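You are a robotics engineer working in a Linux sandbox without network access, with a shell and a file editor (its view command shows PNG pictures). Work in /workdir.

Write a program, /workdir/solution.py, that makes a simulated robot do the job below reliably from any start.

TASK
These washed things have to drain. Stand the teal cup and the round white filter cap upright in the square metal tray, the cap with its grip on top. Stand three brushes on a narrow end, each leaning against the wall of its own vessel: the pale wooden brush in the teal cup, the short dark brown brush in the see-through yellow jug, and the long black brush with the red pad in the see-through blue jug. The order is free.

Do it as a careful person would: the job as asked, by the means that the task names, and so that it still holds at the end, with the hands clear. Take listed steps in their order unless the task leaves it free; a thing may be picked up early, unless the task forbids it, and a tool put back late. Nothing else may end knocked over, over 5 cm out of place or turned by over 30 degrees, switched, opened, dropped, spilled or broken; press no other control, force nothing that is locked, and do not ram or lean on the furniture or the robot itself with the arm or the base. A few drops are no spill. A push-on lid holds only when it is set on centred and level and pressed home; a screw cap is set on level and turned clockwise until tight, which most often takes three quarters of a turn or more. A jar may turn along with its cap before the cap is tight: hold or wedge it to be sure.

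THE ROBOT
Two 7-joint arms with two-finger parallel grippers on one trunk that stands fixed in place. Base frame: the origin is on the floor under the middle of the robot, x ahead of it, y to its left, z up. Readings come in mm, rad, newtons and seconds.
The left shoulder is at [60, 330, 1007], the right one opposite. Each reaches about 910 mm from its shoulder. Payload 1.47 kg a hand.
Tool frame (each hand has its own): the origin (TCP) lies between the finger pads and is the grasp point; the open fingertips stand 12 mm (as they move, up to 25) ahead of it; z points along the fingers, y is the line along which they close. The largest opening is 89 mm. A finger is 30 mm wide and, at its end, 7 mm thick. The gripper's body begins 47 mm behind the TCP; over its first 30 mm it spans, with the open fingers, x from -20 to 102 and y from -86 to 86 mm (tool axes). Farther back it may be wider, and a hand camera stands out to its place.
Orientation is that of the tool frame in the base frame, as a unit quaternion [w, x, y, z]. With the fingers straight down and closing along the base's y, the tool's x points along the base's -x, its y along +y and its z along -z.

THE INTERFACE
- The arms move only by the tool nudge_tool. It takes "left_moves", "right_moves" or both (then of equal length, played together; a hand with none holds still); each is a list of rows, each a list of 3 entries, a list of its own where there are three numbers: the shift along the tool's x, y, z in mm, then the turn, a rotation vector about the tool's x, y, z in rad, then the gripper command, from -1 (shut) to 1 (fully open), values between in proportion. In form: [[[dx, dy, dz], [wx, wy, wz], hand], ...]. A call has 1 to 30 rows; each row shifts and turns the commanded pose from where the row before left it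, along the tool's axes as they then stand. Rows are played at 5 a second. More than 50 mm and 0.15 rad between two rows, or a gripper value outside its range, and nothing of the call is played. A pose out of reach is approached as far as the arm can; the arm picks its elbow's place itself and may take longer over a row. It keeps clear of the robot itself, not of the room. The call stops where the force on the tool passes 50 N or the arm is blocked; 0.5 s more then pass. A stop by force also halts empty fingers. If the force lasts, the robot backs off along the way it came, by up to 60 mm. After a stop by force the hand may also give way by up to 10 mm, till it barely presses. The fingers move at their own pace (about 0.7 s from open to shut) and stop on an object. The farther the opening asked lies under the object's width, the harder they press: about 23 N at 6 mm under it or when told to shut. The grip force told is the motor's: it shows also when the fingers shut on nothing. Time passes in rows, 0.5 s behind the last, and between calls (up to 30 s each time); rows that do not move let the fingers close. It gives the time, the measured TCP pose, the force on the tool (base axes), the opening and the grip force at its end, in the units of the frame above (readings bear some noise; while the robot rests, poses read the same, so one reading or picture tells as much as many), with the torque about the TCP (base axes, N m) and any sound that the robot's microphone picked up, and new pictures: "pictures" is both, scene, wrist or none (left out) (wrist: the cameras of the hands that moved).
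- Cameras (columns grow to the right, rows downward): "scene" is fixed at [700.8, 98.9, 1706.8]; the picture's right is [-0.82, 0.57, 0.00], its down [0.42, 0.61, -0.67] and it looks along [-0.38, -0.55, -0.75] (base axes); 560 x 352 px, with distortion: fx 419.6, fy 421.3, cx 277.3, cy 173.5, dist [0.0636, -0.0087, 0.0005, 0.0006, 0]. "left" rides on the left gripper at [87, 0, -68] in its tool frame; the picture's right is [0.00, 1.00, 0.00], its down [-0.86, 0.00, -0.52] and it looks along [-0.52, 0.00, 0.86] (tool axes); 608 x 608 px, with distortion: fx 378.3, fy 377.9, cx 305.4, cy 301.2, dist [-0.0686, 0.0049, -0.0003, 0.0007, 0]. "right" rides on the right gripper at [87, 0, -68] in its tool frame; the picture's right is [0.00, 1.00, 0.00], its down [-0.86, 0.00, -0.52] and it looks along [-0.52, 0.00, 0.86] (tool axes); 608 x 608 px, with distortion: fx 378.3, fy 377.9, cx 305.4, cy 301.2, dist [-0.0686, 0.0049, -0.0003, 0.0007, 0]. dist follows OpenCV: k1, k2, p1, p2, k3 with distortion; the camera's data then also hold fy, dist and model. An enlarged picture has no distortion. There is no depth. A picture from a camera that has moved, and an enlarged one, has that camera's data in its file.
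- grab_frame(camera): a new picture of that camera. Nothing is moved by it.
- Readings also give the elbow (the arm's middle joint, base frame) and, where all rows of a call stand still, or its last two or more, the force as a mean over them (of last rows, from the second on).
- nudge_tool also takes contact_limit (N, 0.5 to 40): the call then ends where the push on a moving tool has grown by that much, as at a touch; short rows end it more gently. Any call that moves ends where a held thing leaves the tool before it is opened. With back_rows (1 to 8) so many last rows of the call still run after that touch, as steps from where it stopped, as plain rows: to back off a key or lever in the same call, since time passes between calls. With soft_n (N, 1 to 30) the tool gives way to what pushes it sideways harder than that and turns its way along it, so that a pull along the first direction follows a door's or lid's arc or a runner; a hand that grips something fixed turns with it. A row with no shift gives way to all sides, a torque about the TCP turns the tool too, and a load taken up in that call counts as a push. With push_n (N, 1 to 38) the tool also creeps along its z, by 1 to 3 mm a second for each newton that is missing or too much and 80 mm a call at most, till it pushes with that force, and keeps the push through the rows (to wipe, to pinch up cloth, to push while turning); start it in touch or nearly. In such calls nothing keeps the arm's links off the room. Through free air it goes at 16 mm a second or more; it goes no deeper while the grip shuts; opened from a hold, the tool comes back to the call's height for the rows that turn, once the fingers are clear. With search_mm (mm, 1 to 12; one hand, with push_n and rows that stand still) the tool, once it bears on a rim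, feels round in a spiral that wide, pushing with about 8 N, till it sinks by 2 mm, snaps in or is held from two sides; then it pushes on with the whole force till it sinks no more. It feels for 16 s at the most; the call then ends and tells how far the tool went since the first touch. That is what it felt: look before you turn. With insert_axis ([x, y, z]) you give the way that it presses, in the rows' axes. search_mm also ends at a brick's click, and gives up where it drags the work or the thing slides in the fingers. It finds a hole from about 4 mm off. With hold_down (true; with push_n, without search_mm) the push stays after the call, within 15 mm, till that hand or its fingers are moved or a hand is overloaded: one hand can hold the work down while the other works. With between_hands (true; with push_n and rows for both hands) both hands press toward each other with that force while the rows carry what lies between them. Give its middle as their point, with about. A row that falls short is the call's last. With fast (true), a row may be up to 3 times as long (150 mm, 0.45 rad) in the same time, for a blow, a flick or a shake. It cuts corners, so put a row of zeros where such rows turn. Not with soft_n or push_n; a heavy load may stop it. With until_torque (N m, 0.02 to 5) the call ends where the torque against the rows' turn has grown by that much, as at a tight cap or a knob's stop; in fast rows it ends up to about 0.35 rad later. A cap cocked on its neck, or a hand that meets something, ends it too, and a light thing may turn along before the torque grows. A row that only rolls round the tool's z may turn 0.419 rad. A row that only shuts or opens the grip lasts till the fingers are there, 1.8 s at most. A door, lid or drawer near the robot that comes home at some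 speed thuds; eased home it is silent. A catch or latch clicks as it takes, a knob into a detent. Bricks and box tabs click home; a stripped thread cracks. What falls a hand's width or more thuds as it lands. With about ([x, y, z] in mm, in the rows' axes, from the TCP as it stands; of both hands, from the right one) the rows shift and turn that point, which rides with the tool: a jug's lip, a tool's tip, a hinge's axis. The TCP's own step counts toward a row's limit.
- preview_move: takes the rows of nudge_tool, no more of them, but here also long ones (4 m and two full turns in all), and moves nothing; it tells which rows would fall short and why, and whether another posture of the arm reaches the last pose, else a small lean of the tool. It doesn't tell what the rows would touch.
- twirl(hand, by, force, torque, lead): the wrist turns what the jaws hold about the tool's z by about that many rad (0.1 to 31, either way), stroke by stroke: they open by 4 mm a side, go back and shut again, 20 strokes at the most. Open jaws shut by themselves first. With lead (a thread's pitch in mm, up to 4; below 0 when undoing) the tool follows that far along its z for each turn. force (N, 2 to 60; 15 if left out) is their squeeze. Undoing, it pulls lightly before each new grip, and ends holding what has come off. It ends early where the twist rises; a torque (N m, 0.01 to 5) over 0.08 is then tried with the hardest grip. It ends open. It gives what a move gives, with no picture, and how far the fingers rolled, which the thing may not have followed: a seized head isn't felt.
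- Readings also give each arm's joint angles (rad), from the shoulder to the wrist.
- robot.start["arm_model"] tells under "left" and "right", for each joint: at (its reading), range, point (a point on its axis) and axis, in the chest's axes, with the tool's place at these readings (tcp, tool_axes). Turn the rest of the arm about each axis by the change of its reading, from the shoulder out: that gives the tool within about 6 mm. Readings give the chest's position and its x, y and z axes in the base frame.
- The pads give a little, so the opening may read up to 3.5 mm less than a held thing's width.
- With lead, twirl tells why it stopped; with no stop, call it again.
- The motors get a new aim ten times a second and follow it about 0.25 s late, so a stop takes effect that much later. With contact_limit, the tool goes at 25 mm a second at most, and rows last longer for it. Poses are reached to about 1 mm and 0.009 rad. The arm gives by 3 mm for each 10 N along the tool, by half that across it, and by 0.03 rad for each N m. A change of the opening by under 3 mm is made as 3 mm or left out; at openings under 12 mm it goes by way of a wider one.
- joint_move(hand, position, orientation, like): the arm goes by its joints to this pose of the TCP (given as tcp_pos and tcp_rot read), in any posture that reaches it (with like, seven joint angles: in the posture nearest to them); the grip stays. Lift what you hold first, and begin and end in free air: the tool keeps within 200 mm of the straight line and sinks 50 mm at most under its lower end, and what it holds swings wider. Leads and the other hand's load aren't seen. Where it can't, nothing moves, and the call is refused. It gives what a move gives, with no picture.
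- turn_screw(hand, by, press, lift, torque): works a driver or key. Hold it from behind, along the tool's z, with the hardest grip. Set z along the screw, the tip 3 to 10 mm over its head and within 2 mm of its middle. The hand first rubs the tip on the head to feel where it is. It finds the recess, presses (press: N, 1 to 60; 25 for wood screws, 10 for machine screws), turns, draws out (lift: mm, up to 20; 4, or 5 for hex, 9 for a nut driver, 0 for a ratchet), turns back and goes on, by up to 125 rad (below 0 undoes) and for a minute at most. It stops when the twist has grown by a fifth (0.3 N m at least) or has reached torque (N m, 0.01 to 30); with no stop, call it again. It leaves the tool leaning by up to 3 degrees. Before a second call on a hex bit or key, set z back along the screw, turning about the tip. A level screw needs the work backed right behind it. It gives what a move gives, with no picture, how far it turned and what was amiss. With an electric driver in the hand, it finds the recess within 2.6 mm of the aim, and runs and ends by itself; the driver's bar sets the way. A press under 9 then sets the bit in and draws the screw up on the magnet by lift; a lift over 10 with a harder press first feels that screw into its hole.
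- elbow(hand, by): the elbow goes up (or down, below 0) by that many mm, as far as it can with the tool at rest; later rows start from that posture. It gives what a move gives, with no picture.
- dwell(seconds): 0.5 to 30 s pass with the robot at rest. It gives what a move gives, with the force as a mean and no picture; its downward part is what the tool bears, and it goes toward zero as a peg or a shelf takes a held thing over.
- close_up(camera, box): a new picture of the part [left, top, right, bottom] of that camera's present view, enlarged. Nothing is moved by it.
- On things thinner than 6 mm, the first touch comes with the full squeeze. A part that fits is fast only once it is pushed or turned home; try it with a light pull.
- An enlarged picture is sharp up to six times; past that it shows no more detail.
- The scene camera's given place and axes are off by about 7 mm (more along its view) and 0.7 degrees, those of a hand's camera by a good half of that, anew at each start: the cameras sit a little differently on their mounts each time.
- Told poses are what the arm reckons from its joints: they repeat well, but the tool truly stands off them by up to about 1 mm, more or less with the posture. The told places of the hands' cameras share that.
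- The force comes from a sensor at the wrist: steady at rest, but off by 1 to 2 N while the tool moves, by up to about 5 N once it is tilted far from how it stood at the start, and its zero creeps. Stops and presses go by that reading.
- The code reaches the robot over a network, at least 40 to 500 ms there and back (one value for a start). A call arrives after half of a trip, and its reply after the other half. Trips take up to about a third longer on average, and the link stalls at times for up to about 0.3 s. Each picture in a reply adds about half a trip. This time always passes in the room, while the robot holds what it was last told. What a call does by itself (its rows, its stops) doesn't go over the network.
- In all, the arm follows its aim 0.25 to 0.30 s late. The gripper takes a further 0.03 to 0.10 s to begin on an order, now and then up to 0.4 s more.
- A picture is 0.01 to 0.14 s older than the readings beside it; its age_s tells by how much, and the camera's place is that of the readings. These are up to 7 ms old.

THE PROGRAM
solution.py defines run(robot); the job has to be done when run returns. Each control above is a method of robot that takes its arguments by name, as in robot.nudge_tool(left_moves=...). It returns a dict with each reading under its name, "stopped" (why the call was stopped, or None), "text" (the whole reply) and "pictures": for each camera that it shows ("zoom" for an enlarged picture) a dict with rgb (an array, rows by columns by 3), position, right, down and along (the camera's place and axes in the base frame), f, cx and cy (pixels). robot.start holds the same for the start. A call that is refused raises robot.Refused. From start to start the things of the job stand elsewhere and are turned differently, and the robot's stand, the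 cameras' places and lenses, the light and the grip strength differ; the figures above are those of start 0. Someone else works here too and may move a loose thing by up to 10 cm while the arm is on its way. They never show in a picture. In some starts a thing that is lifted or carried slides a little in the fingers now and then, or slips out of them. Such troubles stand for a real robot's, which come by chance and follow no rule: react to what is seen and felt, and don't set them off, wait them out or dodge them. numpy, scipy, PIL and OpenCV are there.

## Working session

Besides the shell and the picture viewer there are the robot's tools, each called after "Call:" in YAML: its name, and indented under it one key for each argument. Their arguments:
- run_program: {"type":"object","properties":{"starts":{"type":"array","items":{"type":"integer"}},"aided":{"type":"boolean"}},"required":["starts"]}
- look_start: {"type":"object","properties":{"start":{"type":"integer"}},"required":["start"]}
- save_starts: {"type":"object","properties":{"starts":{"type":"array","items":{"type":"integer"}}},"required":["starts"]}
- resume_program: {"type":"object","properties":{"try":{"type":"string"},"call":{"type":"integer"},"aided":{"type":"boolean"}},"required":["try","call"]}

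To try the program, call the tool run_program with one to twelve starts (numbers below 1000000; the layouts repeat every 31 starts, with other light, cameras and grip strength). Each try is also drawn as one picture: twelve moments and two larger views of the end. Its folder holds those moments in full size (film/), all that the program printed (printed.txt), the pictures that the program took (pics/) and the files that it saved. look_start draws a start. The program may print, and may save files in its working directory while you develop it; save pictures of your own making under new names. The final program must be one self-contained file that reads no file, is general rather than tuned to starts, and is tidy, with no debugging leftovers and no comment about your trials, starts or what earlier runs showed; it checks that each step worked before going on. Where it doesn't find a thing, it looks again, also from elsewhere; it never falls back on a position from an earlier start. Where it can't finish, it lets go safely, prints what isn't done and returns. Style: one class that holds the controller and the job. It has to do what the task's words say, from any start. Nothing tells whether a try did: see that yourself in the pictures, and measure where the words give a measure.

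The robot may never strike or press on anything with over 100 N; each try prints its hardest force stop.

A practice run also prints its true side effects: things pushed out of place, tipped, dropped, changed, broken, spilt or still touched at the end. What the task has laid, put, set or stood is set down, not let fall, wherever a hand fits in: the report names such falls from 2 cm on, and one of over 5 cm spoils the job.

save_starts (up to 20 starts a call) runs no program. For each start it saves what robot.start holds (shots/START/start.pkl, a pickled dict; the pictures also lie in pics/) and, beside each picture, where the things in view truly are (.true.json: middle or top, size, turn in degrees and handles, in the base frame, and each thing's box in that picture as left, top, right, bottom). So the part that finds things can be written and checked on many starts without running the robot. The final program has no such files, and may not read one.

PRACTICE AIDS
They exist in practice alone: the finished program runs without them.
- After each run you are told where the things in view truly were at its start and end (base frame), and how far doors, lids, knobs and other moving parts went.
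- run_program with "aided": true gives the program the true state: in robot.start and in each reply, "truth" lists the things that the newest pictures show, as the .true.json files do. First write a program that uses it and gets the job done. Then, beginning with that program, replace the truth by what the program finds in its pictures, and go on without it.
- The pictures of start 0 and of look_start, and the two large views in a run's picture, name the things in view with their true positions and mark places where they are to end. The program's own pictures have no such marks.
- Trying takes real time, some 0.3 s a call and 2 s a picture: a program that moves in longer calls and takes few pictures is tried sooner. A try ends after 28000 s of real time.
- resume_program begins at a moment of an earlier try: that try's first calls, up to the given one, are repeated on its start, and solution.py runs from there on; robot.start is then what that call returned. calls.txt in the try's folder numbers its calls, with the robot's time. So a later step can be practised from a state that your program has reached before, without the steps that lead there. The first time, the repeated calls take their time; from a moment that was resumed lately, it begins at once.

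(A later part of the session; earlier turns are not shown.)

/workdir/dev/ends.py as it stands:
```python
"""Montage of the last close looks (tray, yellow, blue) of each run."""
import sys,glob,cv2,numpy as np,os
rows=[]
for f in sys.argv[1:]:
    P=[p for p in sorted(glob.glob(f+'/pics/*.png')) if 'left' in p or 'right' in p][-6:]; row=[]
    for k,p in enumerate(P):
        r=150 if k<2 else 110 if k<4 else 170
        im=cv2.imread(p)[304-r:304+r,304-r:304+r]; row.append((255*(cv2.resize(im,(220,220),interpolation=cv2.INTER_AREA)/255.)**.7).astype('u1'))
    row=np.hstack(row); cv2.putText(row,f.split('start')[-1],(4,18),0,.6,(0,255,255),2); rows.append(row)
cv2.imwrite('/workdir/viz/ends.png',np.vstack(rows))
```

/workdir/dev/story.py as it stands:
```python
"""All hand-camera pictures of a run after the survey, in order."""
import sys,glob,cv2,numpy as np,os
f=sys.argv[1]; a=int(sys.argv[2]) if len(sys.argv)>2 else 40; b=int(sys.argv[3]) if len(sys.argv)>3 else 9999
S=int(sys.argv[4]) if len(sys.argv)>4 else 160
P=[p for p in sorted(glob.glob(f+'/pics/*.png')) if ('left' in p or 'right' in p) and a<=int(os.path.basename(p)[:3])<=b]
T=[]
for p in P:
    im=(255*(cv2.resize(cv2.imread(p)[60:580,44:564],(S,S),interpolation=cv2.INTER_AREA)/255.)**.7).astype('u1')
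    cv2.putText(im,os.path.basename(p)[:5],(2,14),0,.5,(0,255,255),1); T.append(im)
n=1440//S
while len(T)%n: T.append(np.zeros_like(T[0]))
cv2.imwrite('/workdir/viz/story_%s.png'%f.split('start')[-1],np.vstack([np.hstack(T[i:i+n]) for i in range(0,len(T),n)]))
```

Call:
run_program:
  starts: [1434,1435,1436,1437,1438,1439,1440,1441]

```text
start 1434: the program ran to its end; ended at 541 s after 215 calls; force stops 0; side effects: none; picture: runs/038_start1434/film.png
truly, at the start (base frame, mm): clothes brush middle [540.0, -94.0, 902.0], turned 90.0 degrees; catch jug middle [788.0, 0.0, 949.0], turned -85.0 degrees; suede brush middle [613.0, 54.0, 912.0], turned 93.0 degrees; measuring jug middle [766.0, 179.0, 941.0], turned -42.0 degrees; steam water cup middle [650.0, -106.0, 924.0], turned 0.0 degrees; steel tray middle [771.0, -323.0, 914.0], turned -76.0 degrees; pump filter middle [576.0, -340.0, 910.0], turned 80.0 degrees; collar brush middle [570.0, -266.0, 912.0], turned 0.0 degrees
truly, at the end (base frame, mm): clothes brush middle [755.0, 8.0, 1015.0], turned -162.0 degrees; catch jug middle [788.0, 0.0, 949.0], turned -85.0 degrees; suede brush middle [759.0, 193.0, 943.0], turned 18.0 degrees; measuring jug middle [766.0, 179.0, 941.0], turned -42.0 degrees; steam water cup middle [748.0, -342.0, 928.0], turned -77.0 degrees; steel tray middle [771.0, -323.0, 914.0], turned -76.0 degrees; pump filter middle [812.0, -255.0, 914.0], turned 13.0 degrees; collar brush middle [764.0, -339.0, 958.0], turned -167.0 degrees
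truly, parts that move: detergent pump slides from 0 (shut) to 18 (open) mm: -0 at the start, -0 to -0 on the way, -0 at the end; softener pump slides from 0 (shut) to 18 (open) mm: -0 at the start, -0 to -0 on the way, -0 at the end; water distiller switch turns from -7 (shut) to 7 (open) degrees: -7 at the start, -7 to -7 on the way, -7 at the end; dial turns from 0 (shut) to 355 (open) degrees: 0 at the start, 0 to 0 on the way, 0 at the end; oxy bleach pump slides from 0 (shut) to 18 (open) mm: -0 at the start, -0 to -0 on the way, -0 at the end; water distiller head turns from 0 (shut) to 100 (open) degrees: -0 at the start, -0 to -0 on the way, -0 at the end

start 1435: the program ran to its end; ended at 491 s after 234 calls; force stops 0; side effects: none; picture: runs/038_start1435/film.png
truly, at the start (base frame, mm): clothes brush middle [532.0, -41.0, 915.0], turned 89.0 degrees; catch jug middle [809.0, -24.0, 962.0], turned 111.0 degrees; suede brush middle [634.0, 101.0, 926.0], turned -47.0 degrees; measuring jug middle [706.0, 281.0, 955.0], turned -62.0 degrees; steam water cup middle [642.0, -55.0, 938.0], turned -1.0 degrees; steel tray middle [767.0, -283.0, 927.0], turned -170.0 degrees; pump filter middle [569.0, -291.0, 924.0], turned -125.0 degrees; collar brush middle [560.0, -214.0, 926.0], turned -1.0 degrees
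truly, at the end (base frame, mm): clothes brush middle [787.0, -26.0, 1029.0], turned 153.0 degrees; catch jug middle [808.0, -24.0, 962.0], turned 111.0 degrees; suede brush middle [704.0, 300.0, 957.0], turned -150.0 degrees; measuring jug middle [706.0, 281.0, 955.0], turned -62.0 degrees; steam water cup middle [737.0, -273.0, 942.0], turned 85.0 degrees; steel tray middle [767.0, -283.0, 927.0], turned -170.0 degrees; pump filter middle [831.0, -330.0, 928.0], turned -141.0 degrees; collar brush middle [753.0, -274.0, 971.0], turned 175.0 degrees; denim patch middle [267.0, -607.0, 906.0], its own corners [[200.0, -682.0, 906.0], [338.0, -673.0, 907.0], [332.0, -535.0, 906.0], [196.0, -545.0, 908.0]], 100% lying open
truly, parts that move: softener pump slides from 0 (shut) to 18 (open) mm: -0 at the start, -0 to -0 on the way, -0 at the end; top rag chest drawer slides from 0 (shut) to 475 (open) mm: 0 at the start, 0 to 0 on the way, 0 at the end; detergent pump slides from 0 (shut) to 18 (open) mm: -0 at the start, -0 to -0 on the way, -0 at the end; water distiller switch turns from -7 (shut) to 7 (open) degrees: -7 at the start, -7 to -7 on the way, -7 at the end; water distiller head turns from 0 (shut) to 100 (open) degrees: -0 at the start, -0 to -0 on the way, -0 at the end; dial turns from 0 (shut) to 355 (open) degrees: 0 at the start, 0 to 0 on the way, 0 at the end; oxy bleach pump slides from 0 (shut) to 18 (open) mm: -0 at the start, -0 to -0 on the way, -0 at the end; second rag chest drawer slides from 0 (shut) to 475 (open) mm: 0 at the start, 0 to 0 on the way, 0 at the end

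start 1436: the program ran to its end; ended at 728 s after 275 calls; force stops 0; side effects: none; picture: runs/038_start1436/film.png
truly, at the start (base frame, mm): clothes brush middle [370.0, -447.0, 904.0], turned 46.0 degrees; catch jug middle [616.0, -561.0, 951.0], turned -145.0 degrees; suede brush middle [554.0, -411.0, 914.0], turned 155.0 degrees; measuring jug middle [671.0, -358.0, 943.0], turned -60.0 degrees; steam water cup middle [441.0, -532.0, 926.0], turned -44.0 degrees; steel tray middle [403.0, -745.0, 916.0], turned -44.0 degrees; pump filter middle [165.0, -612.0, 912.0], turned -31.0 degrees; collar brush middle [272.0, -592.0, 914.0], turned -44.0 degrees
truly, at the end (base frame, mm): clothes brush middle [616.0, -527.0, 1019.0], turned 125.0 degrees; catch jug middle [616.0, -561.0, 951.0], turned -145.0 degrees; suede brush middle [672.0, -341.0, 946.0], turned -2.0 degrees; measuring jug middle [673.0, -357.0, 943.0], turned -60.0 degrees; steam water cup middle [383.0, -706.0, 930.0], turned -133.0 degrees; steel tray middle [403.0, -745.0, 916.0], turned -44.0 degrees; pump filter middle [483.0, -745.0, 916.0], turned 165.0 degrees; collar brush middle [395.0, -717.0, 959.0], turned -43.0 degrees
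truly, parts that move: softener pump slides from 0 (shut) to 18 (open) mm: -0 at the start, -0 to -0 on the way, -0 at the end; detergent pump slides from 0 (shut) to 18 (open) mm: -0 at the start, -0 to -0 on the way, -0 at the end; oxy bleach pump slides from 0 (shut) to 18 (open) mm: -0 at the start, -0 to -0 on the way, -0 at the end; dial turns from 0 (shut) to 355 (open) degrees: 0 at the start, 0 to 0 on the way, 0 at the end; top rag chest drawer slides from 0 (shut) to 475 (open) mm: 0 at the start, 0 to 0 on the way, 0 at the end; water distiller head turns from 0 (shut) to 100 (open) degrees: -0 at the start, -0 to -0 on the way, -0 at the end; water distiller switch turns from -7 (shut) to 7 (open) degrees: -7 at the start, -7 to -7 on the way, -7 at the end

start 1437: the program ran to its end; ended at 532 s after 222 calls; force stops 0; side effects: none; picture: runs/038_start1437/film.png
truly, at the start (base frame, mm): clothes brush middle [531.0, -32.0, 908.0], turned 91.0 degrees; catch jug middle [797.0, -18.0, 955.0], turned -82.0 degrees; suede brush middle [659.0, 126.0, 918.0], turned 164.0 degrees; measuring jug middle [684.0, 264.0, 948.0], turned 58.0 degrees; steam water cup middle [641.0, -41.0, 931.0], turned 1.0 degrees; steel tray middle [776.0, -288.0, 920.0], turned -2.0 degrees; pump filter middle [577.0, -293.0, 916.0], turned 1.0 degrees; collar brush middle [565.0, -203.0, 918.0], turned 1.0 degrees
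truly, at the end (base frame, mm): clothes brush middle [763.0, 12.0, 1022.0], turned 161.0 degrees; catch jug middle [796.0, -17.0, 955.0], turned -82.0 degrees; suede brush middle [681.0, 252.0, 950.0], turned 28.0 degrees; measuring jug middle [685.0, 264.0, 948.0], turned 58.0 degrees; steam water cup middle [741.0, -302.0, 935.0], turned -92.0 degrees; steel tray middle [776.0, -288.0, 920.0], turned -2.0 degrees; pump filter middle [831.0, -348.0, 920.0], turned -3.0 degrees; collar brush middle [758.0, -301.0, 964.0], turned 178.0 degrees; denim patch middle [286.0, -606.0, 899.0], its own corners [[222.0, -684.0, 898.0], [359.0, -669.0, 900.0], [349.0, -532.0, 899.0], [213.0, -546.0, 901.0]], 100% lying open
truly, parts that move: detergent pump slides from 0 (shut) to 18 (open) mm: -0 at the start, -0 to -0 on the way, -0 at the end; softener pump slides from 0 (shut) to 18 (open) mm: -0 at the start, -0 to -0 on the way, -0 at the end; water distiller switch turns from -7 (shut) to 7 (open) degrees: -7 at the start, -7 to -7 on the way, -7 at the end; dial turns from 0 (shut) to 355 (open) degrees: 0 at the start, 0 to 0 on the way, 0 at the end; oxy bleach pump slides from 0 (shut) to 18 (open) mm: -0 at the start, -0 to -0 on the way, -0 at the end; water distiller head turns from 0 (shut) to 100 (open) degrees: -0 at the start, -0 to -0 on the way, -0 at the end; top rag chest drawer slides from 0 (shut) to 475 (open) mm: 0 at the start, 0 to 0 on the way, 0 at the end; second rag chest drawer slides from 0 (shut) to 475 (open) mm: 0 at the start, 0 to 0 on the way, 0 at the end

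start 1438: the program ran to its end; ended at 508 s after 245 calls; force stops 0; side effects: none; picture: runs/038_start1438/film.png
truly, at the start (base frame, mm): clothes brush middle [603.0, -13.0, 917.0], turned 96.0 degrees; catch jug middle [870.0, 73.0, 964.0], turned -167.0 degrees; suede brush middle [707.0, 104.0, 927.0], turned -118.0 degrees; measuring jug middle [785.0, 251.0, 956.0], turned -141.0 degrees; steam water cup middle [713.0, -13.0, 939.0], turned 6.0 degrees; steel tray middle [854.0, -226.0, 929.0], turned -160.0 degrees; pump filter middle [651.0, -265.0, 925.0], turned 178.0 degrees; collar brush middle [621.0, -182.0, 927.0], turned -4.0 degrees
truly, at the end (base frame, mm): clothes brush middle [856.0, 70.0, 1031.0], turned -164.0 degrees; catch jug middle [870.0, 73.0, 964.0], turned -167.0 degrees; suede brush middle [805.0, 267.0, 959.0], turned 23.0 degrees; measuring jug middle [785.0, 251.0, 956.0], turned -141.0 degrees; steam water cup middle [837.0, -202.0, 943.0], turned 6.0 degrees; steel tray middle [854.0, -226.0, 929.0], turned -160.0 degrees; collar brush middle [876.0, -198.0, 973.0], turned -174.0 degrees; denim patch middle [410.0, -607.0, 908.0], its own corners [[352.0, -690.0, 907.0], [487.0, -663.0, 909.0], [465.0, -528.0, 908.0], [331.0, -554.0, 909.0]], 100% lying open
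truly, parts that move: detergent pump slides from 0 (shut) to 18 (open) mm: -0 at the start, -0 to -0 on the way, -0 at the end; softener pump slides from 0 (shut) to 18 (open) mm: -0 at the start, -0 to -0 on the way, -0 at the end; oxy bleach pump slides from 0 (shut) to 18 (open) mm: -0 at the start, -0 to -0 on the way, -0 at the end; water distiller switch turns from -7 (shut) to 7 (open) degrees: -7 at the start, -7 to -7 on the way, -7 at the end; dial turns from 0 (shut) to 355 (open) degrees: 0 at the start, 0 to 0 on the way, 0 at the end; top rag chest drawer slides from 0 (shut) to 475 (open) mm: 0 at the start, 0 to 0 on the way, 0 at the end; second rag chest drawer slides from 0 (shut) to 475 (open) mm: 0 at the start, 0 to 0 on the way, 0 at the end; water distiller head turns from 0 (shut) to 100 (open) degrees: -0 at the start, -0 to -0 on the way, -0 at the end

start 1439: the program ran to its end; ended at 448 s after 215 calls; force stops 0; side effects: none; picture: runs/038_start1439/film.png
truly, at the start (base frame, mm): clothes brush middle [510.0, -65.0, 915.0], turned 89.0 degrees; catch jug middle [788.0, -56.0, 962.0], turned -116.0 degrees; suede brush middle [612.0, 12.0, 925.0], turned -3.0 degrees; measuring jug middle [675.0, 165.0, 955.0], turned 107.0 degrees; steam water cup middle [620.0, -81.0, 938.0], turned -1.0 degrees; steel tray middle [735.0, -264.0, 927.0], turned -1.0 degrees; pump filter middle [551.0, -308.0, 923.0], turned 106.0 degrees; collar brush middle [468.0, -261.0, 925.0], turned 91.0 degrees
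truly, at the end (base frame, mm): clothes brush middle [768.0, -25.0, 1029.0], turned 155.0 degrees; catch jug middle [787.0, -56.0, 962.0], turned -115.0 degrees; suede brush middle [683.0, 141.0, 957.0], turned 124.0 degrees; measuring jug middle [675.0, 165.0, 955.0], turned 107.0 degrees; steam water cup middle [711.0, -277.0, 942.0], turned -77.0 degrees; steel tray middle [735.0, -264.0, 927.0], turned -1.0 degrees; pump filter middle [794.0, -210.0, 927.0], turned 28.0 degrees; collar brush middle [728.0, -274.0, 971.0], turned -167.0 degrees
truly, parts that move: softener pump slides from 0 (shut) to 18 (open) mm: -0 at the start, -0 to -0 on the way, -0 at the end; top rag chest drawer slides from 0 (shut) to 475 (open) mm: 0 at the start, 0 to 0 on the way, 0 at the end; detergent pump slides from 0 (shut) to 18 (open) mm: -0 at the start, -0 to -0 on the way, -0 at the end; water distiller switch turns from -7 (shut) to 7 (open) degrees: -7 at the start, -7 to -7 on the way, -7 at the end; water distiller head turns from 0 (shut) to 100 (open) degrees: -0 at the start, -0 to -0 on the way, -0 at the end; dial turns from 0 (shut) to 355 (open) degrees: 0 at the start, 0 to 0 on the way, 0 at the end; oxy bleach pump slides from 0 (shut) to 18 (open) mm: -0 at the start, -0 to -0 on the way, -0 at the end

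start 1440: the program ran to its end; ended at 477 s after 218 calls; force stops 0; side effects: none; picture: runs/038_start1440/film.png
truly, at the start (base frame, mm): clothes brush middle [555.0, -12.0, 909.0], turned 93.0 degrees; catch jug middle [822.0, 10.0, 956.0], turned 3.0 degrees; suede brush middle [670.0, 101.0, 920.0], turned -49.0 degrees; measuring jug middle [724.0, 300.0, 949.0], turned 39.0 degrees; steam water cup middle [666.0, -19.0, 932.0], turned 3.0 degrees; steel tray middle [794.0, -193.0, 921.0], turned 3.0 degrees; pump filter middle [645.0, -268.0, 918.0], turned -71.0 degrees; collar brush middle [538.0, -232.0, 920.0], turned 102.0 degrees
truly, at the end (base frame, mm): clothes brush middle [831.0, 16.0, 1025.0], turned 17.0 degrees; catch jug middle [823.0, 9.0, 956.0], turned 5.0 degrees; suede brush middle [713.0, 292.0, 951.0], turned -140.0 degrees; measuring jug middle [724.0, 300.0, 949.0], turned 39.0 degrees; steam water cup middle [794.0, -176.0, 936.0], turned -43.0 degrees; steel tray middle [794.0, -193.0, 921.0], turned 3.0 degrees; pump filter middle [742.0, -251.0, 922.0], turned 3.0 degrees; collar brush middle [806.0, -165.0, 965.0], turned 47.0 degrees; denim patch middle [326.0, -593.0, 900.0], its own corners [[264.0, -672.0, 900.0], [400.0, -654.0, 901.0], [387.0, -517.0, 900.0], [251.0, -535.0, 902.0]], 100% lying open
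truly, parts that move: dial turns from 0 (shut) to 355 (open) degrees: 0 at the start, 0 to 0 on the way, 0 at the end; detergent pump slides from 0 (shut) to 18 (open) mm: -0 at the start, -0 to -0 on the way, -0 at the end; softener pump slides from 0 (shut) to 18 (open) mm: -0 at the start, -0 to -0 on the way, -0 at the end; water distiller switch turns from -7 (shut) to 7 (open) degrees: -7 at the start, -7 to -7 on the way, -7 at the end; oxy bleach pump slides from 0 (shut) to 18 (open) mm: -0 at the start, -0 to -0 on the way, -0 at the end; water distiller head turns from 0 (shut) to 100 (open) degrees: -0 at the start, -0 to -0 on the way, -0 at the end; top rag chest drawer slides from 0 (shut) to 475 (open) mm: 0 at the start, 0 to 0 on the way, 0 at the end

start 1441: the program ran to its end; ended at 458 s after 217 calls; force stops 0; side effects: none; picture: runs/038_start1441/film.png
truly, at the start (base frame, mm): clothes brush middle [409.0, 412.0, 914.0], turned 141.0 degrees; catch jug middle [530.0, 636.0, 961.0], turned 149.0 degrees; suede brush middle [368.0, 595.0, 924.0], turned 8.0 degrees; measuring jug middle [290.0, 782.0, 953.0], turned 176.0 degrees; steam water cup middle [488.0, 489.0, 936.0], turned 51.0 degrees; steel tray middle [730.0, 421.0, 926.0], turned 145.0 degrees; pump filter middle [601.0, 239.0, 922.0], turned 30.0 degrees; collar brush middle [562.0, 326.0, 924.0], turned 51.0 degrees
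truly, at the end (base frame, mm): clothes brush middle [549.0, 595.0, 1028.0], turned -90.0 degrees; catch jug middle [532.0, 635.0, 961.0], turned 148.0 degrees; suede brush middle [317.0, 781.0, 956.0], turned 177.0 degrees; measuring jug middle [290.0, 782.0, 953.0], turned 177.0 degrees; steam water cup middle [713.0, 419.0, 940.0], turned -80.0 degrees; steel tray middle [730.0, 421.0, 926.0], turned 145.0 degrees; pump filter middle [809.0, 437.0, 926.0], turned 25.0 degrees; collar brush middle [729.0, 423.0, 970.0], turned -170.0 degrees; label printer middle [569.0, -457.0, 953.0], turned -129.0 degrees
truly, parts that move: label printer tape lid turns from 0 (shut) to 100 (open) degrees: -0 at the start, -0 to -0 on the way, -0 at the end; label printer word dial turns from 0 (shut) to 180 (open) degrees: 0 at the start, 0 to 0 on the way, 0 at the end; label printer switch turns from -7 (shut) to 7 (open) degrees: -7 at the start, -7 to -7 on the way, -7 at the end; dial turns from 0 (shut) to 355 (open) degrees: 0 at the start, 0 to 0 on the way, 0 at the end; detergent pump slides from 0 (shut) to 18 (open) mm: -0 at the start, -0 to -0 on the way, -0 at the end; softener pump slides from 0 (shut) to 18 (open) mm: -0 at the start, -0 to -0 on the way, -0 at the end; water distiller head turns from 0 (shut) to 100 (open) degrees: -0 at the start, -0 to -0 on the way, -0 at the end; water distiller switch turns from -7 (shut) to 7 (open) degrees: -7 at the start, -7 to -7 on the way, -7 at the end
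```

```bash
cd /workdir; tail -n 5 runs/038_start*/printed.txt; python dev/ends.py runs/038_start*; for s in 1435 1436 1438; do python dev/story.py runs/038_start$s; done; for s in 1431 1433; do python dev/story.py runs/037_start$s; done
```

```text
==> runs/038_start1434/printed.txt <==

==> runs/038_start1435/printed.txt <==

==> runs/038_start1436/printed.txt <==

==> runs/038_start1437/printed.txt <==

==> runs/038_start1438/printed.txt <==

==> runs/038_start1439/printed.txt <==

==> runs/038_start1440/printed.txt <==

==> runs/038_start1441/printed.txt <==
```

View /workdir/viz/ends.png

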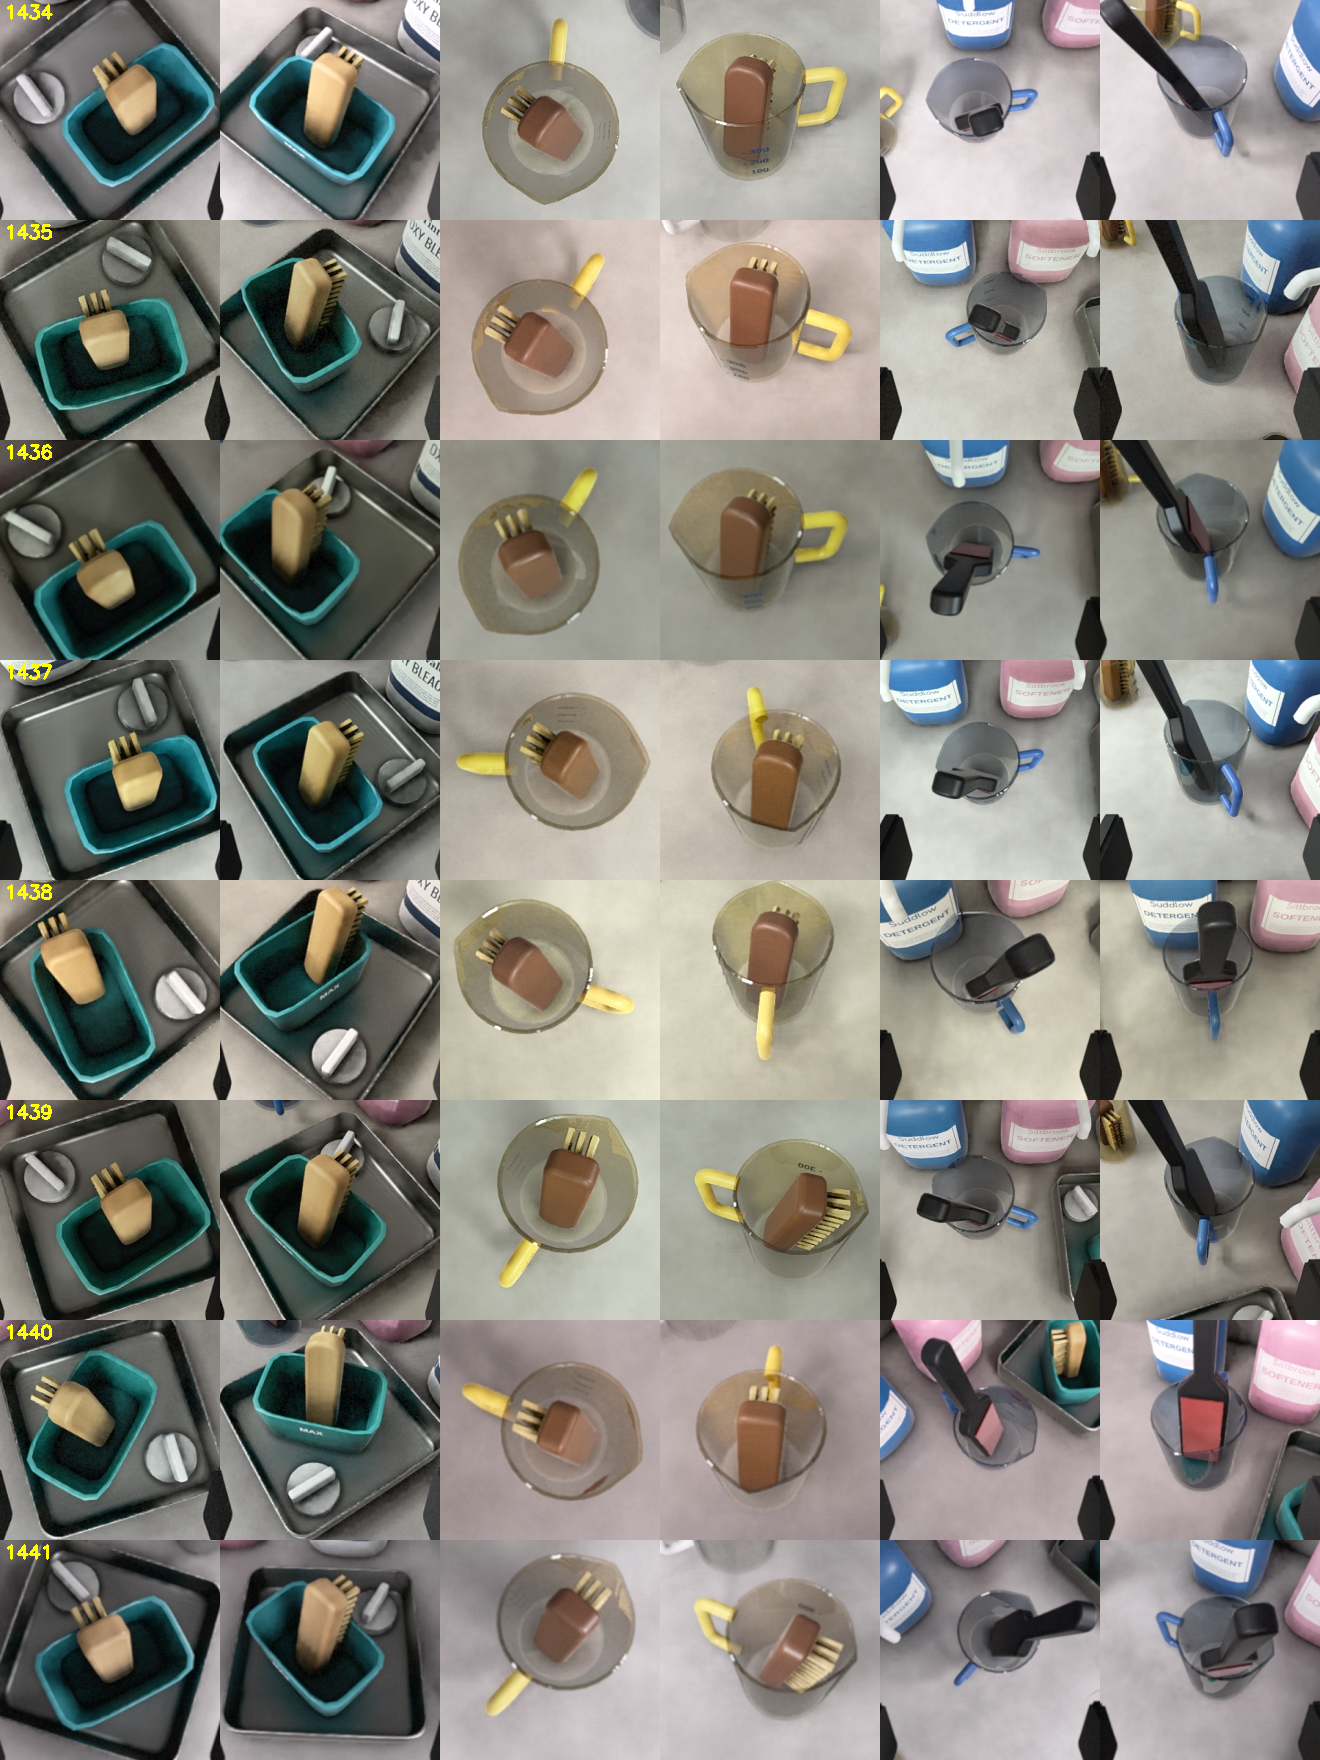

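View /workdir/viz/story_1438.png

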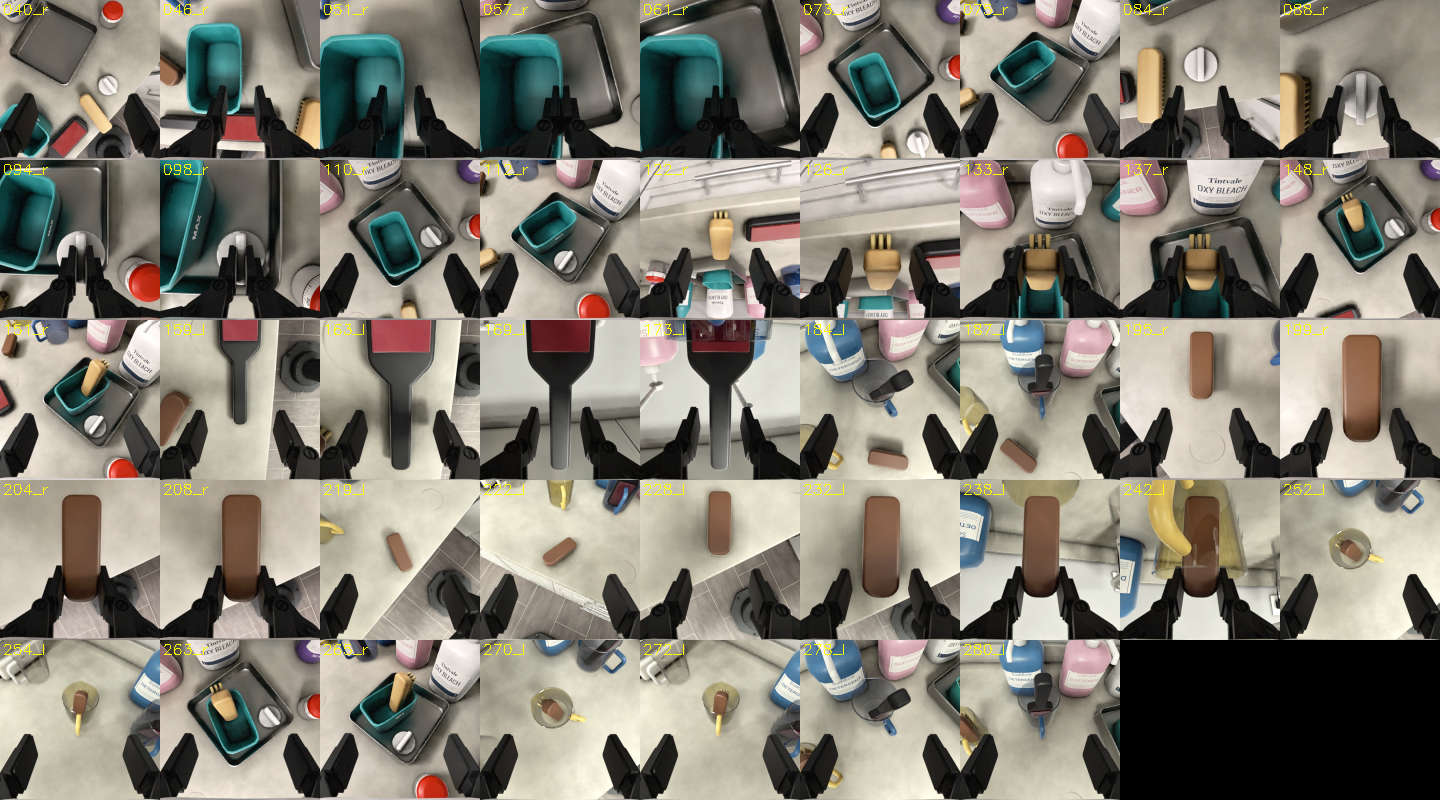

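View /workdir/viz/story_1436.png

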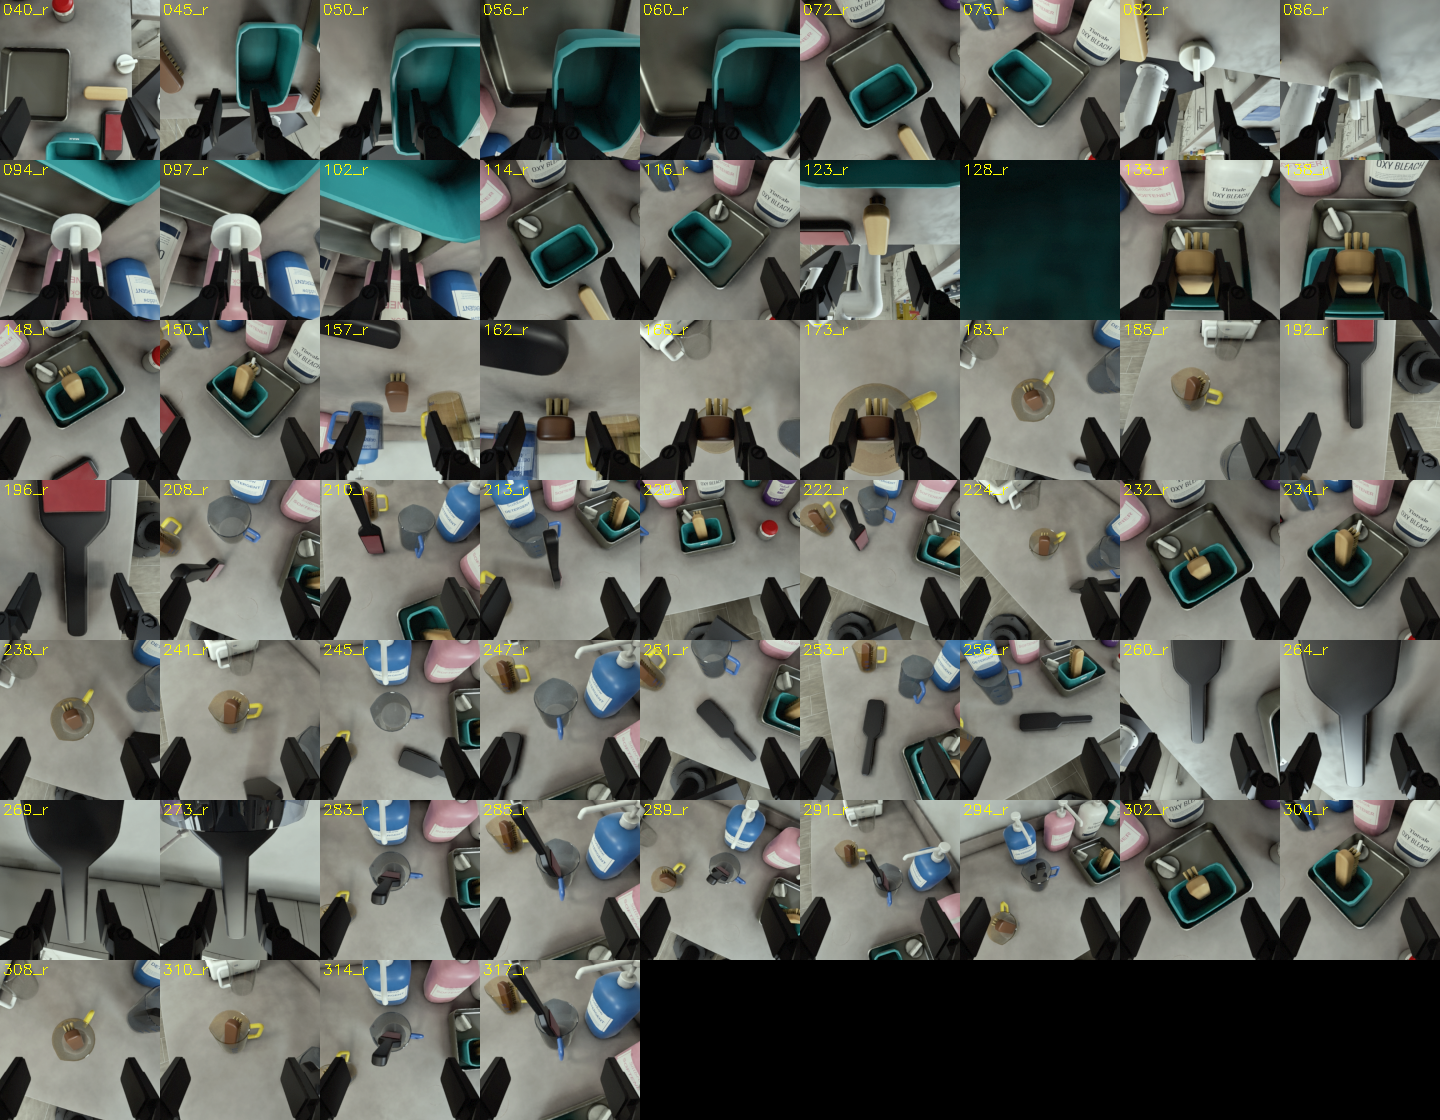

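```bash
cd /workdir; ls runs/038_start1436/pics | grep png | awk -F_ '$1>195 && $1<260' | tr '\n' ' '; sed -n 1,204p src/40_see.py
```

```text
196_right.png 197_zoom.png 206_zoom.png 208_right.png 210_right.png 213_right.png 215_zoom.png 217_zoom.png 218_zoom.png 220_right.png 222_right.png 224_right.png 226_zoom.png 228_zoom.png 229_zoom.png 230_zoom.png 232_right.png 234_right.png 236_zoom.png 238_right.png 241_right.png 243_zoom.png 245_right.png 247_right.png 249_zoom.png 251_right.png 253_right.png 256_right.png 
    # ------------------------------------------------------------- looking

    def view(self, picture, camera):
        """A picture made ready for matching, with the robot's arms masked out."""
        view = make_view(picture, camera, self.casts[camera])
        for centres, radii in map(self.body, HANDS):
            for centre, radius in zip(carry(inverse(self.eye(view)), centres), radii + 2):
                if centre[2] > max(1.2 * radius, 0.55 * np.linalg.norm(centre)):
                    size = view.f * radius * np.linalg.norm(centre) / centre[2] ** 2
                    cv2.circle(view.free, project(view, centre).round().astype(int), int(size) + 2, 0, -1)
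        return view

    def eye(self, view):
        return view.told @ twist(self.mounts[view.camera])

    def snap(self, camera):
        return self.view(self.robot.grab_frame(camera=camera)["pictures"][camera], camera)

    def zoom(self, target, radius):
        """The scene camera's enlarged views (one or none) of a ball round target."""
        scene = self.scene
        middle = carry(inverse(self.eye(scene)), target)
        size, half = np.array(scene.free.shape[::-1]), scene.f * radius / middle[2] * np.array([1.6, 1])
        low, high = (np.clip(project(scene, middle) + side * half, 0, size).astype(int) for side in (-1, 1))
        if min(high - low) < 30:
            return []
        reply = self.robot.close_up(camera="scene", box=[*low.tolist(), *high.tolist()])
        return [self.view(reply["pictures"]["zoom"], "scene")]

    def viewpoints(self, hand, target, distance, swing=0, dip=65):
        """Tool poses and postures from which a hand's camera sees target, the best first."""
        way = target - self.arms[hand].shoulder
        options = np.array(list(product(range(-75, 76, 25), (45, 55, 65, 75, 85), (1, 1.2))))
        tools = []
        for turned, dipped, farther in options:
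            heading = turn(Z, np.arctan2(way[1], way[0]) + turned * DEG) @ turn(Y, dipped * DEG)
            camera = frame(-heading[:3, 2], heading[:3, 0], target - farther * distance * heading[:3, 0])
            tools.append(camera @ inverse(self.arms[hand].eye))
        tools, tree = np.array(tools), self.obstacles(hand, sway=True)
        q, ok = self.postures(hand, tools)
        room = np.minimum(self.hand_room(tree, tools, OPEN), self.arm_room(tree, hand, q))
        cost = 1.5 * self.strain(q) + abs(options - [swing, dip, 1]) @ [0.02, 0.04, 2]
        ok &= (room > 2.5) & (self.strain(q) < 2.5)
        return [(tools[k], q[k]) for k in np.argsort(cost) if ok[k]]

    # ------------------------------------------------------------ matching

    @staticmethod
    def visible(view, eye, name, poses):
        """The outline of a thing, less what the robot and the things at these poses hide."""
        back = inverse(eye)
        points, normals, parts = outline(MODELS[name], back @ poses[name], 6 if name == ROOM else 3)
        keep = in_sight(view, back, points, poses)
        return points[keep], normals[keep], parts[keep]

    def clashes(self, name, T):
        """Whether a thing at T would take up the room of another one or of a pump bottle."""
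        points = carry(T, MODELS[name].coarse[::3])
        within = [beyond(piece.planes, carry(inverse(there), points)).max(1) < -3
                  for other, there in self.at.items() if other != name
                  for piece in MODELS[other].parts if piece.kind == "solid" and (piece.colour or other != ROOM)]
        return bool(within) and np.any(within, axis=0).mean() > 0.12

    def match(self, views, name, T):
        """How well a thing at T fits the views, from 0 to 1; little seen counts as a poor fit."""
        total, count = 0, 25
        for view in views:
            seen = self.visible(view, self.eye(view), name, {**self.at, name: T})
            if len(seen[0]) > 5:
                offsets, likeness, scale = edge_offsets(view, MODELS[name], *seen, 3)
                total += (likeness * np.exp(-0.5 * (offsets / (1 + scale)) ** 2)).sum()
                count += len(offsets)
        return total / count

    def in_view(self, views, name, T):
        """Whether the views show so much of a thing's outline at T that a chance fit is unlikely."""
        return sum(len(self.visible(view, self.eye(view), name, {**self.at, name: T})[0]) for view in views) > 130

    @staticmethod
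    def differ(name, A, B):
        """How far the farthest point of a thing moves between two poses, its symmetry aside."""
        thing = MODELS[name]
        turned = np.array([B @ turn(Z, 2 * np.pi * k / thing.symmetry) for k in range(thing.symmetry)])
        return np.linalg.norm(carry(turned, thing.corners) - carry(A, thing.corners), axis=2).max(1).min()

    def fit(self, views, guesses, reaches, calibrate=False):
        """Poses that fit the views best. A guess is a pose, a pivot pose, and how far it may be off about that."""
        cameras, names = list(self.mounts), list(guesses)
        mounts = np.array([self.mounts[camera] for camera in cameras])
        spread = np.concatenate([*(MOUNT_ERROR[c] * (1 if calibrate else 0.1) for c in cameras),
                                 [10 if calibrate else 0.01], *(guesses[name][2] for name in names)])
        expected, x = np.zeros((2, len(spread)))
        if calibrate:
            expected[:18] = -mounts.ravel()

        def posed():
            return {name: shift(x[18] * Z) @ pivot @ twist(step) @ inverse(pivot) @ T
                    for (name, (T, pivot, _)), step in zip(guesses.items(), x[19:].reshape(-1, 6))}

        for reach in reaches:
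            poses, rows = {**self.at, **posed()}, []
            for view, (n, name) in product(views, enumerate(names)):
                c, pivot = cameras.index(view.camera), guesses[name][1]
                eye = view.told @ twist(mounts[c] + x[6 * c:6 * c + 6])
                points, normals, parts = self.visible(view, eye, name, poses)
                if len(points) < 6:
                    continue
                offsets, likeness, scale = edge_offsets(view, MODELS[name], points, normals, parts, reach)
                pull = view.f / points[:, 2:] * np.c_[normals, -(normals * points[:, :2]).sum(1) / points[:, 2]]
                to_pivot, own = inverse(pivot) @ eye, slice(19 + 6 * n, 25 + 6 * n)
                turned = pull @ to_pivot[:3, :3].T
                J = np.zeros((len(points), len(x)))
                J[:, 6 * c:6 * c + 6] = np.c_[-pull, np.cross(pull, points)]
                J[:, 18] = pull @ eye[2, :3]
                J[:, own] = np.c_[turned, np.cross(carry(to_pivot, points) - x[own][:3], turned)]
                noise = (0.6 + 0.35 * scale) * (3 if name == ROOM else 1)
                rows.append(np.c_[J / noise, offsets / noise, likeness, np.full(len(J), max(reach * scale / noise, 3))])
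            if not rows:
                break
            rows, step = np.vstack(rows), np.zeros(len(x))
            J, (offsets, likeness, width) = rows[:, :-3], rows[:, -3:].T
            for share in (1, 0.6, 0.4):
                weights = TRUST * likeness / (1 + ((offsets - J @ step) / (share * width)) ** 2) ** 2
                step = np.linalg.solve(J.T @ (J * weights[:, None]) + np.diag(spread ** -2.0),
                                       J.T @ (weights * offsets) + (expected - x) / spread ** 2)
            x += step
        if calibrate:
            self.mounts = dict(zip(cameras, mounts + x[:18].reshape(3, 6)))
            self.table += x[18]
        return posed()

    def laid(self, name, T, place):
        """The pose of a thing that is turned like T and rests at place, on the counter or in the tray."""
        ground = self.table
        if name in VESSEL and TRAY in self.at and abs(carry(inverse(self.at[TRAY]), place)[:2]).max() < 90:
            ground += MODELS[TRAY].floor
        way = place - carry(T, MODELS[name].middle)
        return shift([way[0], way[1], ground - carry(T, MODELS[name].corners)[:, 2].min()]) @ T

    def standing(self, name, T):
        """The guess for a thing that can only slide and turn on the counter or in the tray."""
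        T = self.laid(name, T, carry(T, MODELS[name].middle))
        return T, shift(carry(T, MODELS[name].middle)), np.array([15, 15, 0.01, 1e-4, 1e-4, 0.25])

    @staticmethod
    def loose(name, T):
        """The guess for a thing that may also have tilted."""
        return T, shift(carry(T, MODELS[name].middle)), np.array([10, 10, 3, 0.15, 0.15, 0.2])

    def resting(self, name, T):
        """The guess for a thing that lies on one of its faces if T is near that, else for a loose one."""
        for face, spin in product((0 * X, *FACES.get(name, ())), (0, np.pi)):
            up = T[:3, :3] @ (turn(face, DEG) @ turn(Z, spin))[2, :3]
            if up[2] > LEVEL:
                return self.standing(name, self.laid(name, turn(np.cross(up, Z), 1) @ T, carry(T, MODELS[name].middle)))
        return self.loose(name, T)

    def right_way(self, views, name, T):
        """A short brush's block looks alike from both sides: T, or T turned over if the bristles show there."""
        tufts = skin(MODELS[name].parts[1].corners, 5)

        def bristly(there):
            shades = [0]
            for view in views:
                back = inverse(self.eye(view))
                points = carry(back @ there, tufts)
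                shade = sample(colour_map(view, "tan"), project(view, points)[None])[0]
                shades.extend(shade[in_sight(view, back, points, {**self.at, name: there})])
            return np.mean(shades)

        return max(T, T @ shift(60 * Z) @ turn(X, np.pi), key=bristly)

    def search(self, views, name, poses, shifts, slack, guess, count=4):
        """The match and pose of the best fit that starts from one of the poses moved by one of the shifts."""
        backs = [inverse(self.eye(view)) for view in views]
        support, shown = np.sum([vote(view, MODELS[name], back @ poses, shifts @ back[:3, :3].T, slack)
                                 for view, back in zip(views, backs)], axis=0)
        starts = []
        for k, s in zip(*np.unravel_index(np.argsort(-support / (shown + 0.6), axis=None)[:300], shown.shape)):
            T = shift(shifts[s]) @ poses[k]
            if len(starts) < count and all(self.differ(name, T, other) > 2.5 * slack for other in starts):
                starts.append(T)
        fits = [self.fit(views, {name: guess(name, T)}, (1.5 * slack, slack, 0.6 * slack, 2.5))[name] for T in starts]
        if name in (PALE, BROWN):
            fits = [self.right_way(views, name, T) if abs(T[2, 2]) < 0.6 else T for T in fits]
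        return max(((0 if self.clashes(name, T) else self.match(views, name, T), T) for T in fits), key=itemgetter(0))

    def sweep(self, views, name, T, area, extent, slack, swing=np.pi, **options):
        """Search a patch of the counter (its pose and half sides) for a thing posed like T, turned by up to swing."""
        thing = MODELS[name]
        tiles = np.ceil(np.array(extent) / (6 * slack + 50))
        half = extent / tiles
        centres = [[(2 * i + 1) * half[0] - extent[0], (2 * j + 1) * half[1] - extent[1], 0]
                   for i, j in np.ndindex(*tiles.astype(int))]
        swing = min(swing, np.pi / (thing.symmetry if abs(T[2, 2]) > 0.99 else 1))
        n = int(swing * min(thing.radius, 150) / (2 * slack)) + 1
        headings = np.arange(-n, n + 1) * swing / (n + 0.5)
        T = shift(-carry(T, thing.middle) * [1, 1, 0]) @ T
        poses = np.array([shift(place * [1, 1, 0]) @ turn(Z, heading) @ T
                          for place in carry(area, np.array(centres)) for heading in headings])
        shifts = np.array(list(product(*(np.arange(0.75 * slack - h, h, 1.5 * slack) for h in half), [0])))
        return self.search(views, name, poses, shifts @ area[:3, :3].T, slack, self.resting, **options)
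```

```bash
cd /workdir; python - <<'EOF'
import cv2,numpy as np
d='runs/038_start1436/pics/'
ims=[]
for n in ['206_zoom','210_right','222_right','229_zoom','236_zoom','243_zoom','238_right','241_right','249_zoom']:
    im=cv2.imread(d+n+'.png'); s=480/max(im.shape[:2]); im=cv2.resize(im,None,fx=s,fy=s); c=np.zeros((480,480,3),'u1'); c[:im.shape[0],:im.shape[1]]=im; cv2.putText(c,n,(5,20),0,.7,(0,255,255),2); ims.append(c)
cv2.imwrite('viz/x1436.png',np.vstack([np.hstack(ims[i:i+3]) for i in (0,3,6)]))
EOF
cat dev/wrapper_resume.py; sed -n 165,190p runs/038_start1436/calls.txt
```

```text
import sys; sys.path.insert(0,'/workdir/dev')
import os; os.environ['OMP_NUM_THREADS']='1'; os.environ['OPENBLAS_NUM_THREADS']='1'
import logged
def run(robot):
    P=robot.start.setdefault('pictures',{}); T=[]
    for c in ('scene','left','right'):
        r=robot.grab_frame(camera=c); P[c]=r['pictures'][c]
        if c=='scene' and 'truth' in r: robot.start['truth']=r['truth']
    sys.stdout=open('log.txt','w',buffering=1); logged.run(logged.Tap(robot))
165 372.6 s close_up
166 375.4 s nudge_tool
167 377.4 s nudge_tool
168 382.5 s nudge_tool
169 384.3 s nudge_tool
170 387.6 s nudge_tool
171 394.3 s nudge_tool
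172 395.7 s joint_move
173 396.0 s close_up
174 398.9 s nudge_tool
175 399.1 s grab_frame
176 402.6 s nudge_tool
177 402.9 s grab_frame
178 408.4 s nudge_tool
179 408.6 s grab_frame
180 412.9 s nudge_tool
181 443.1 s close_up
182 443.5 s close_up
183 443.9 s close_up
184 447.6 s nudge_tool
185 447.8 s grab_frame
186 450.4 s nudge_tool
187 450.6 s grab_frame
188 453.2 s nudge_tool
189 453.4 s grab_frame
190 456.1 s nudge_tool
```

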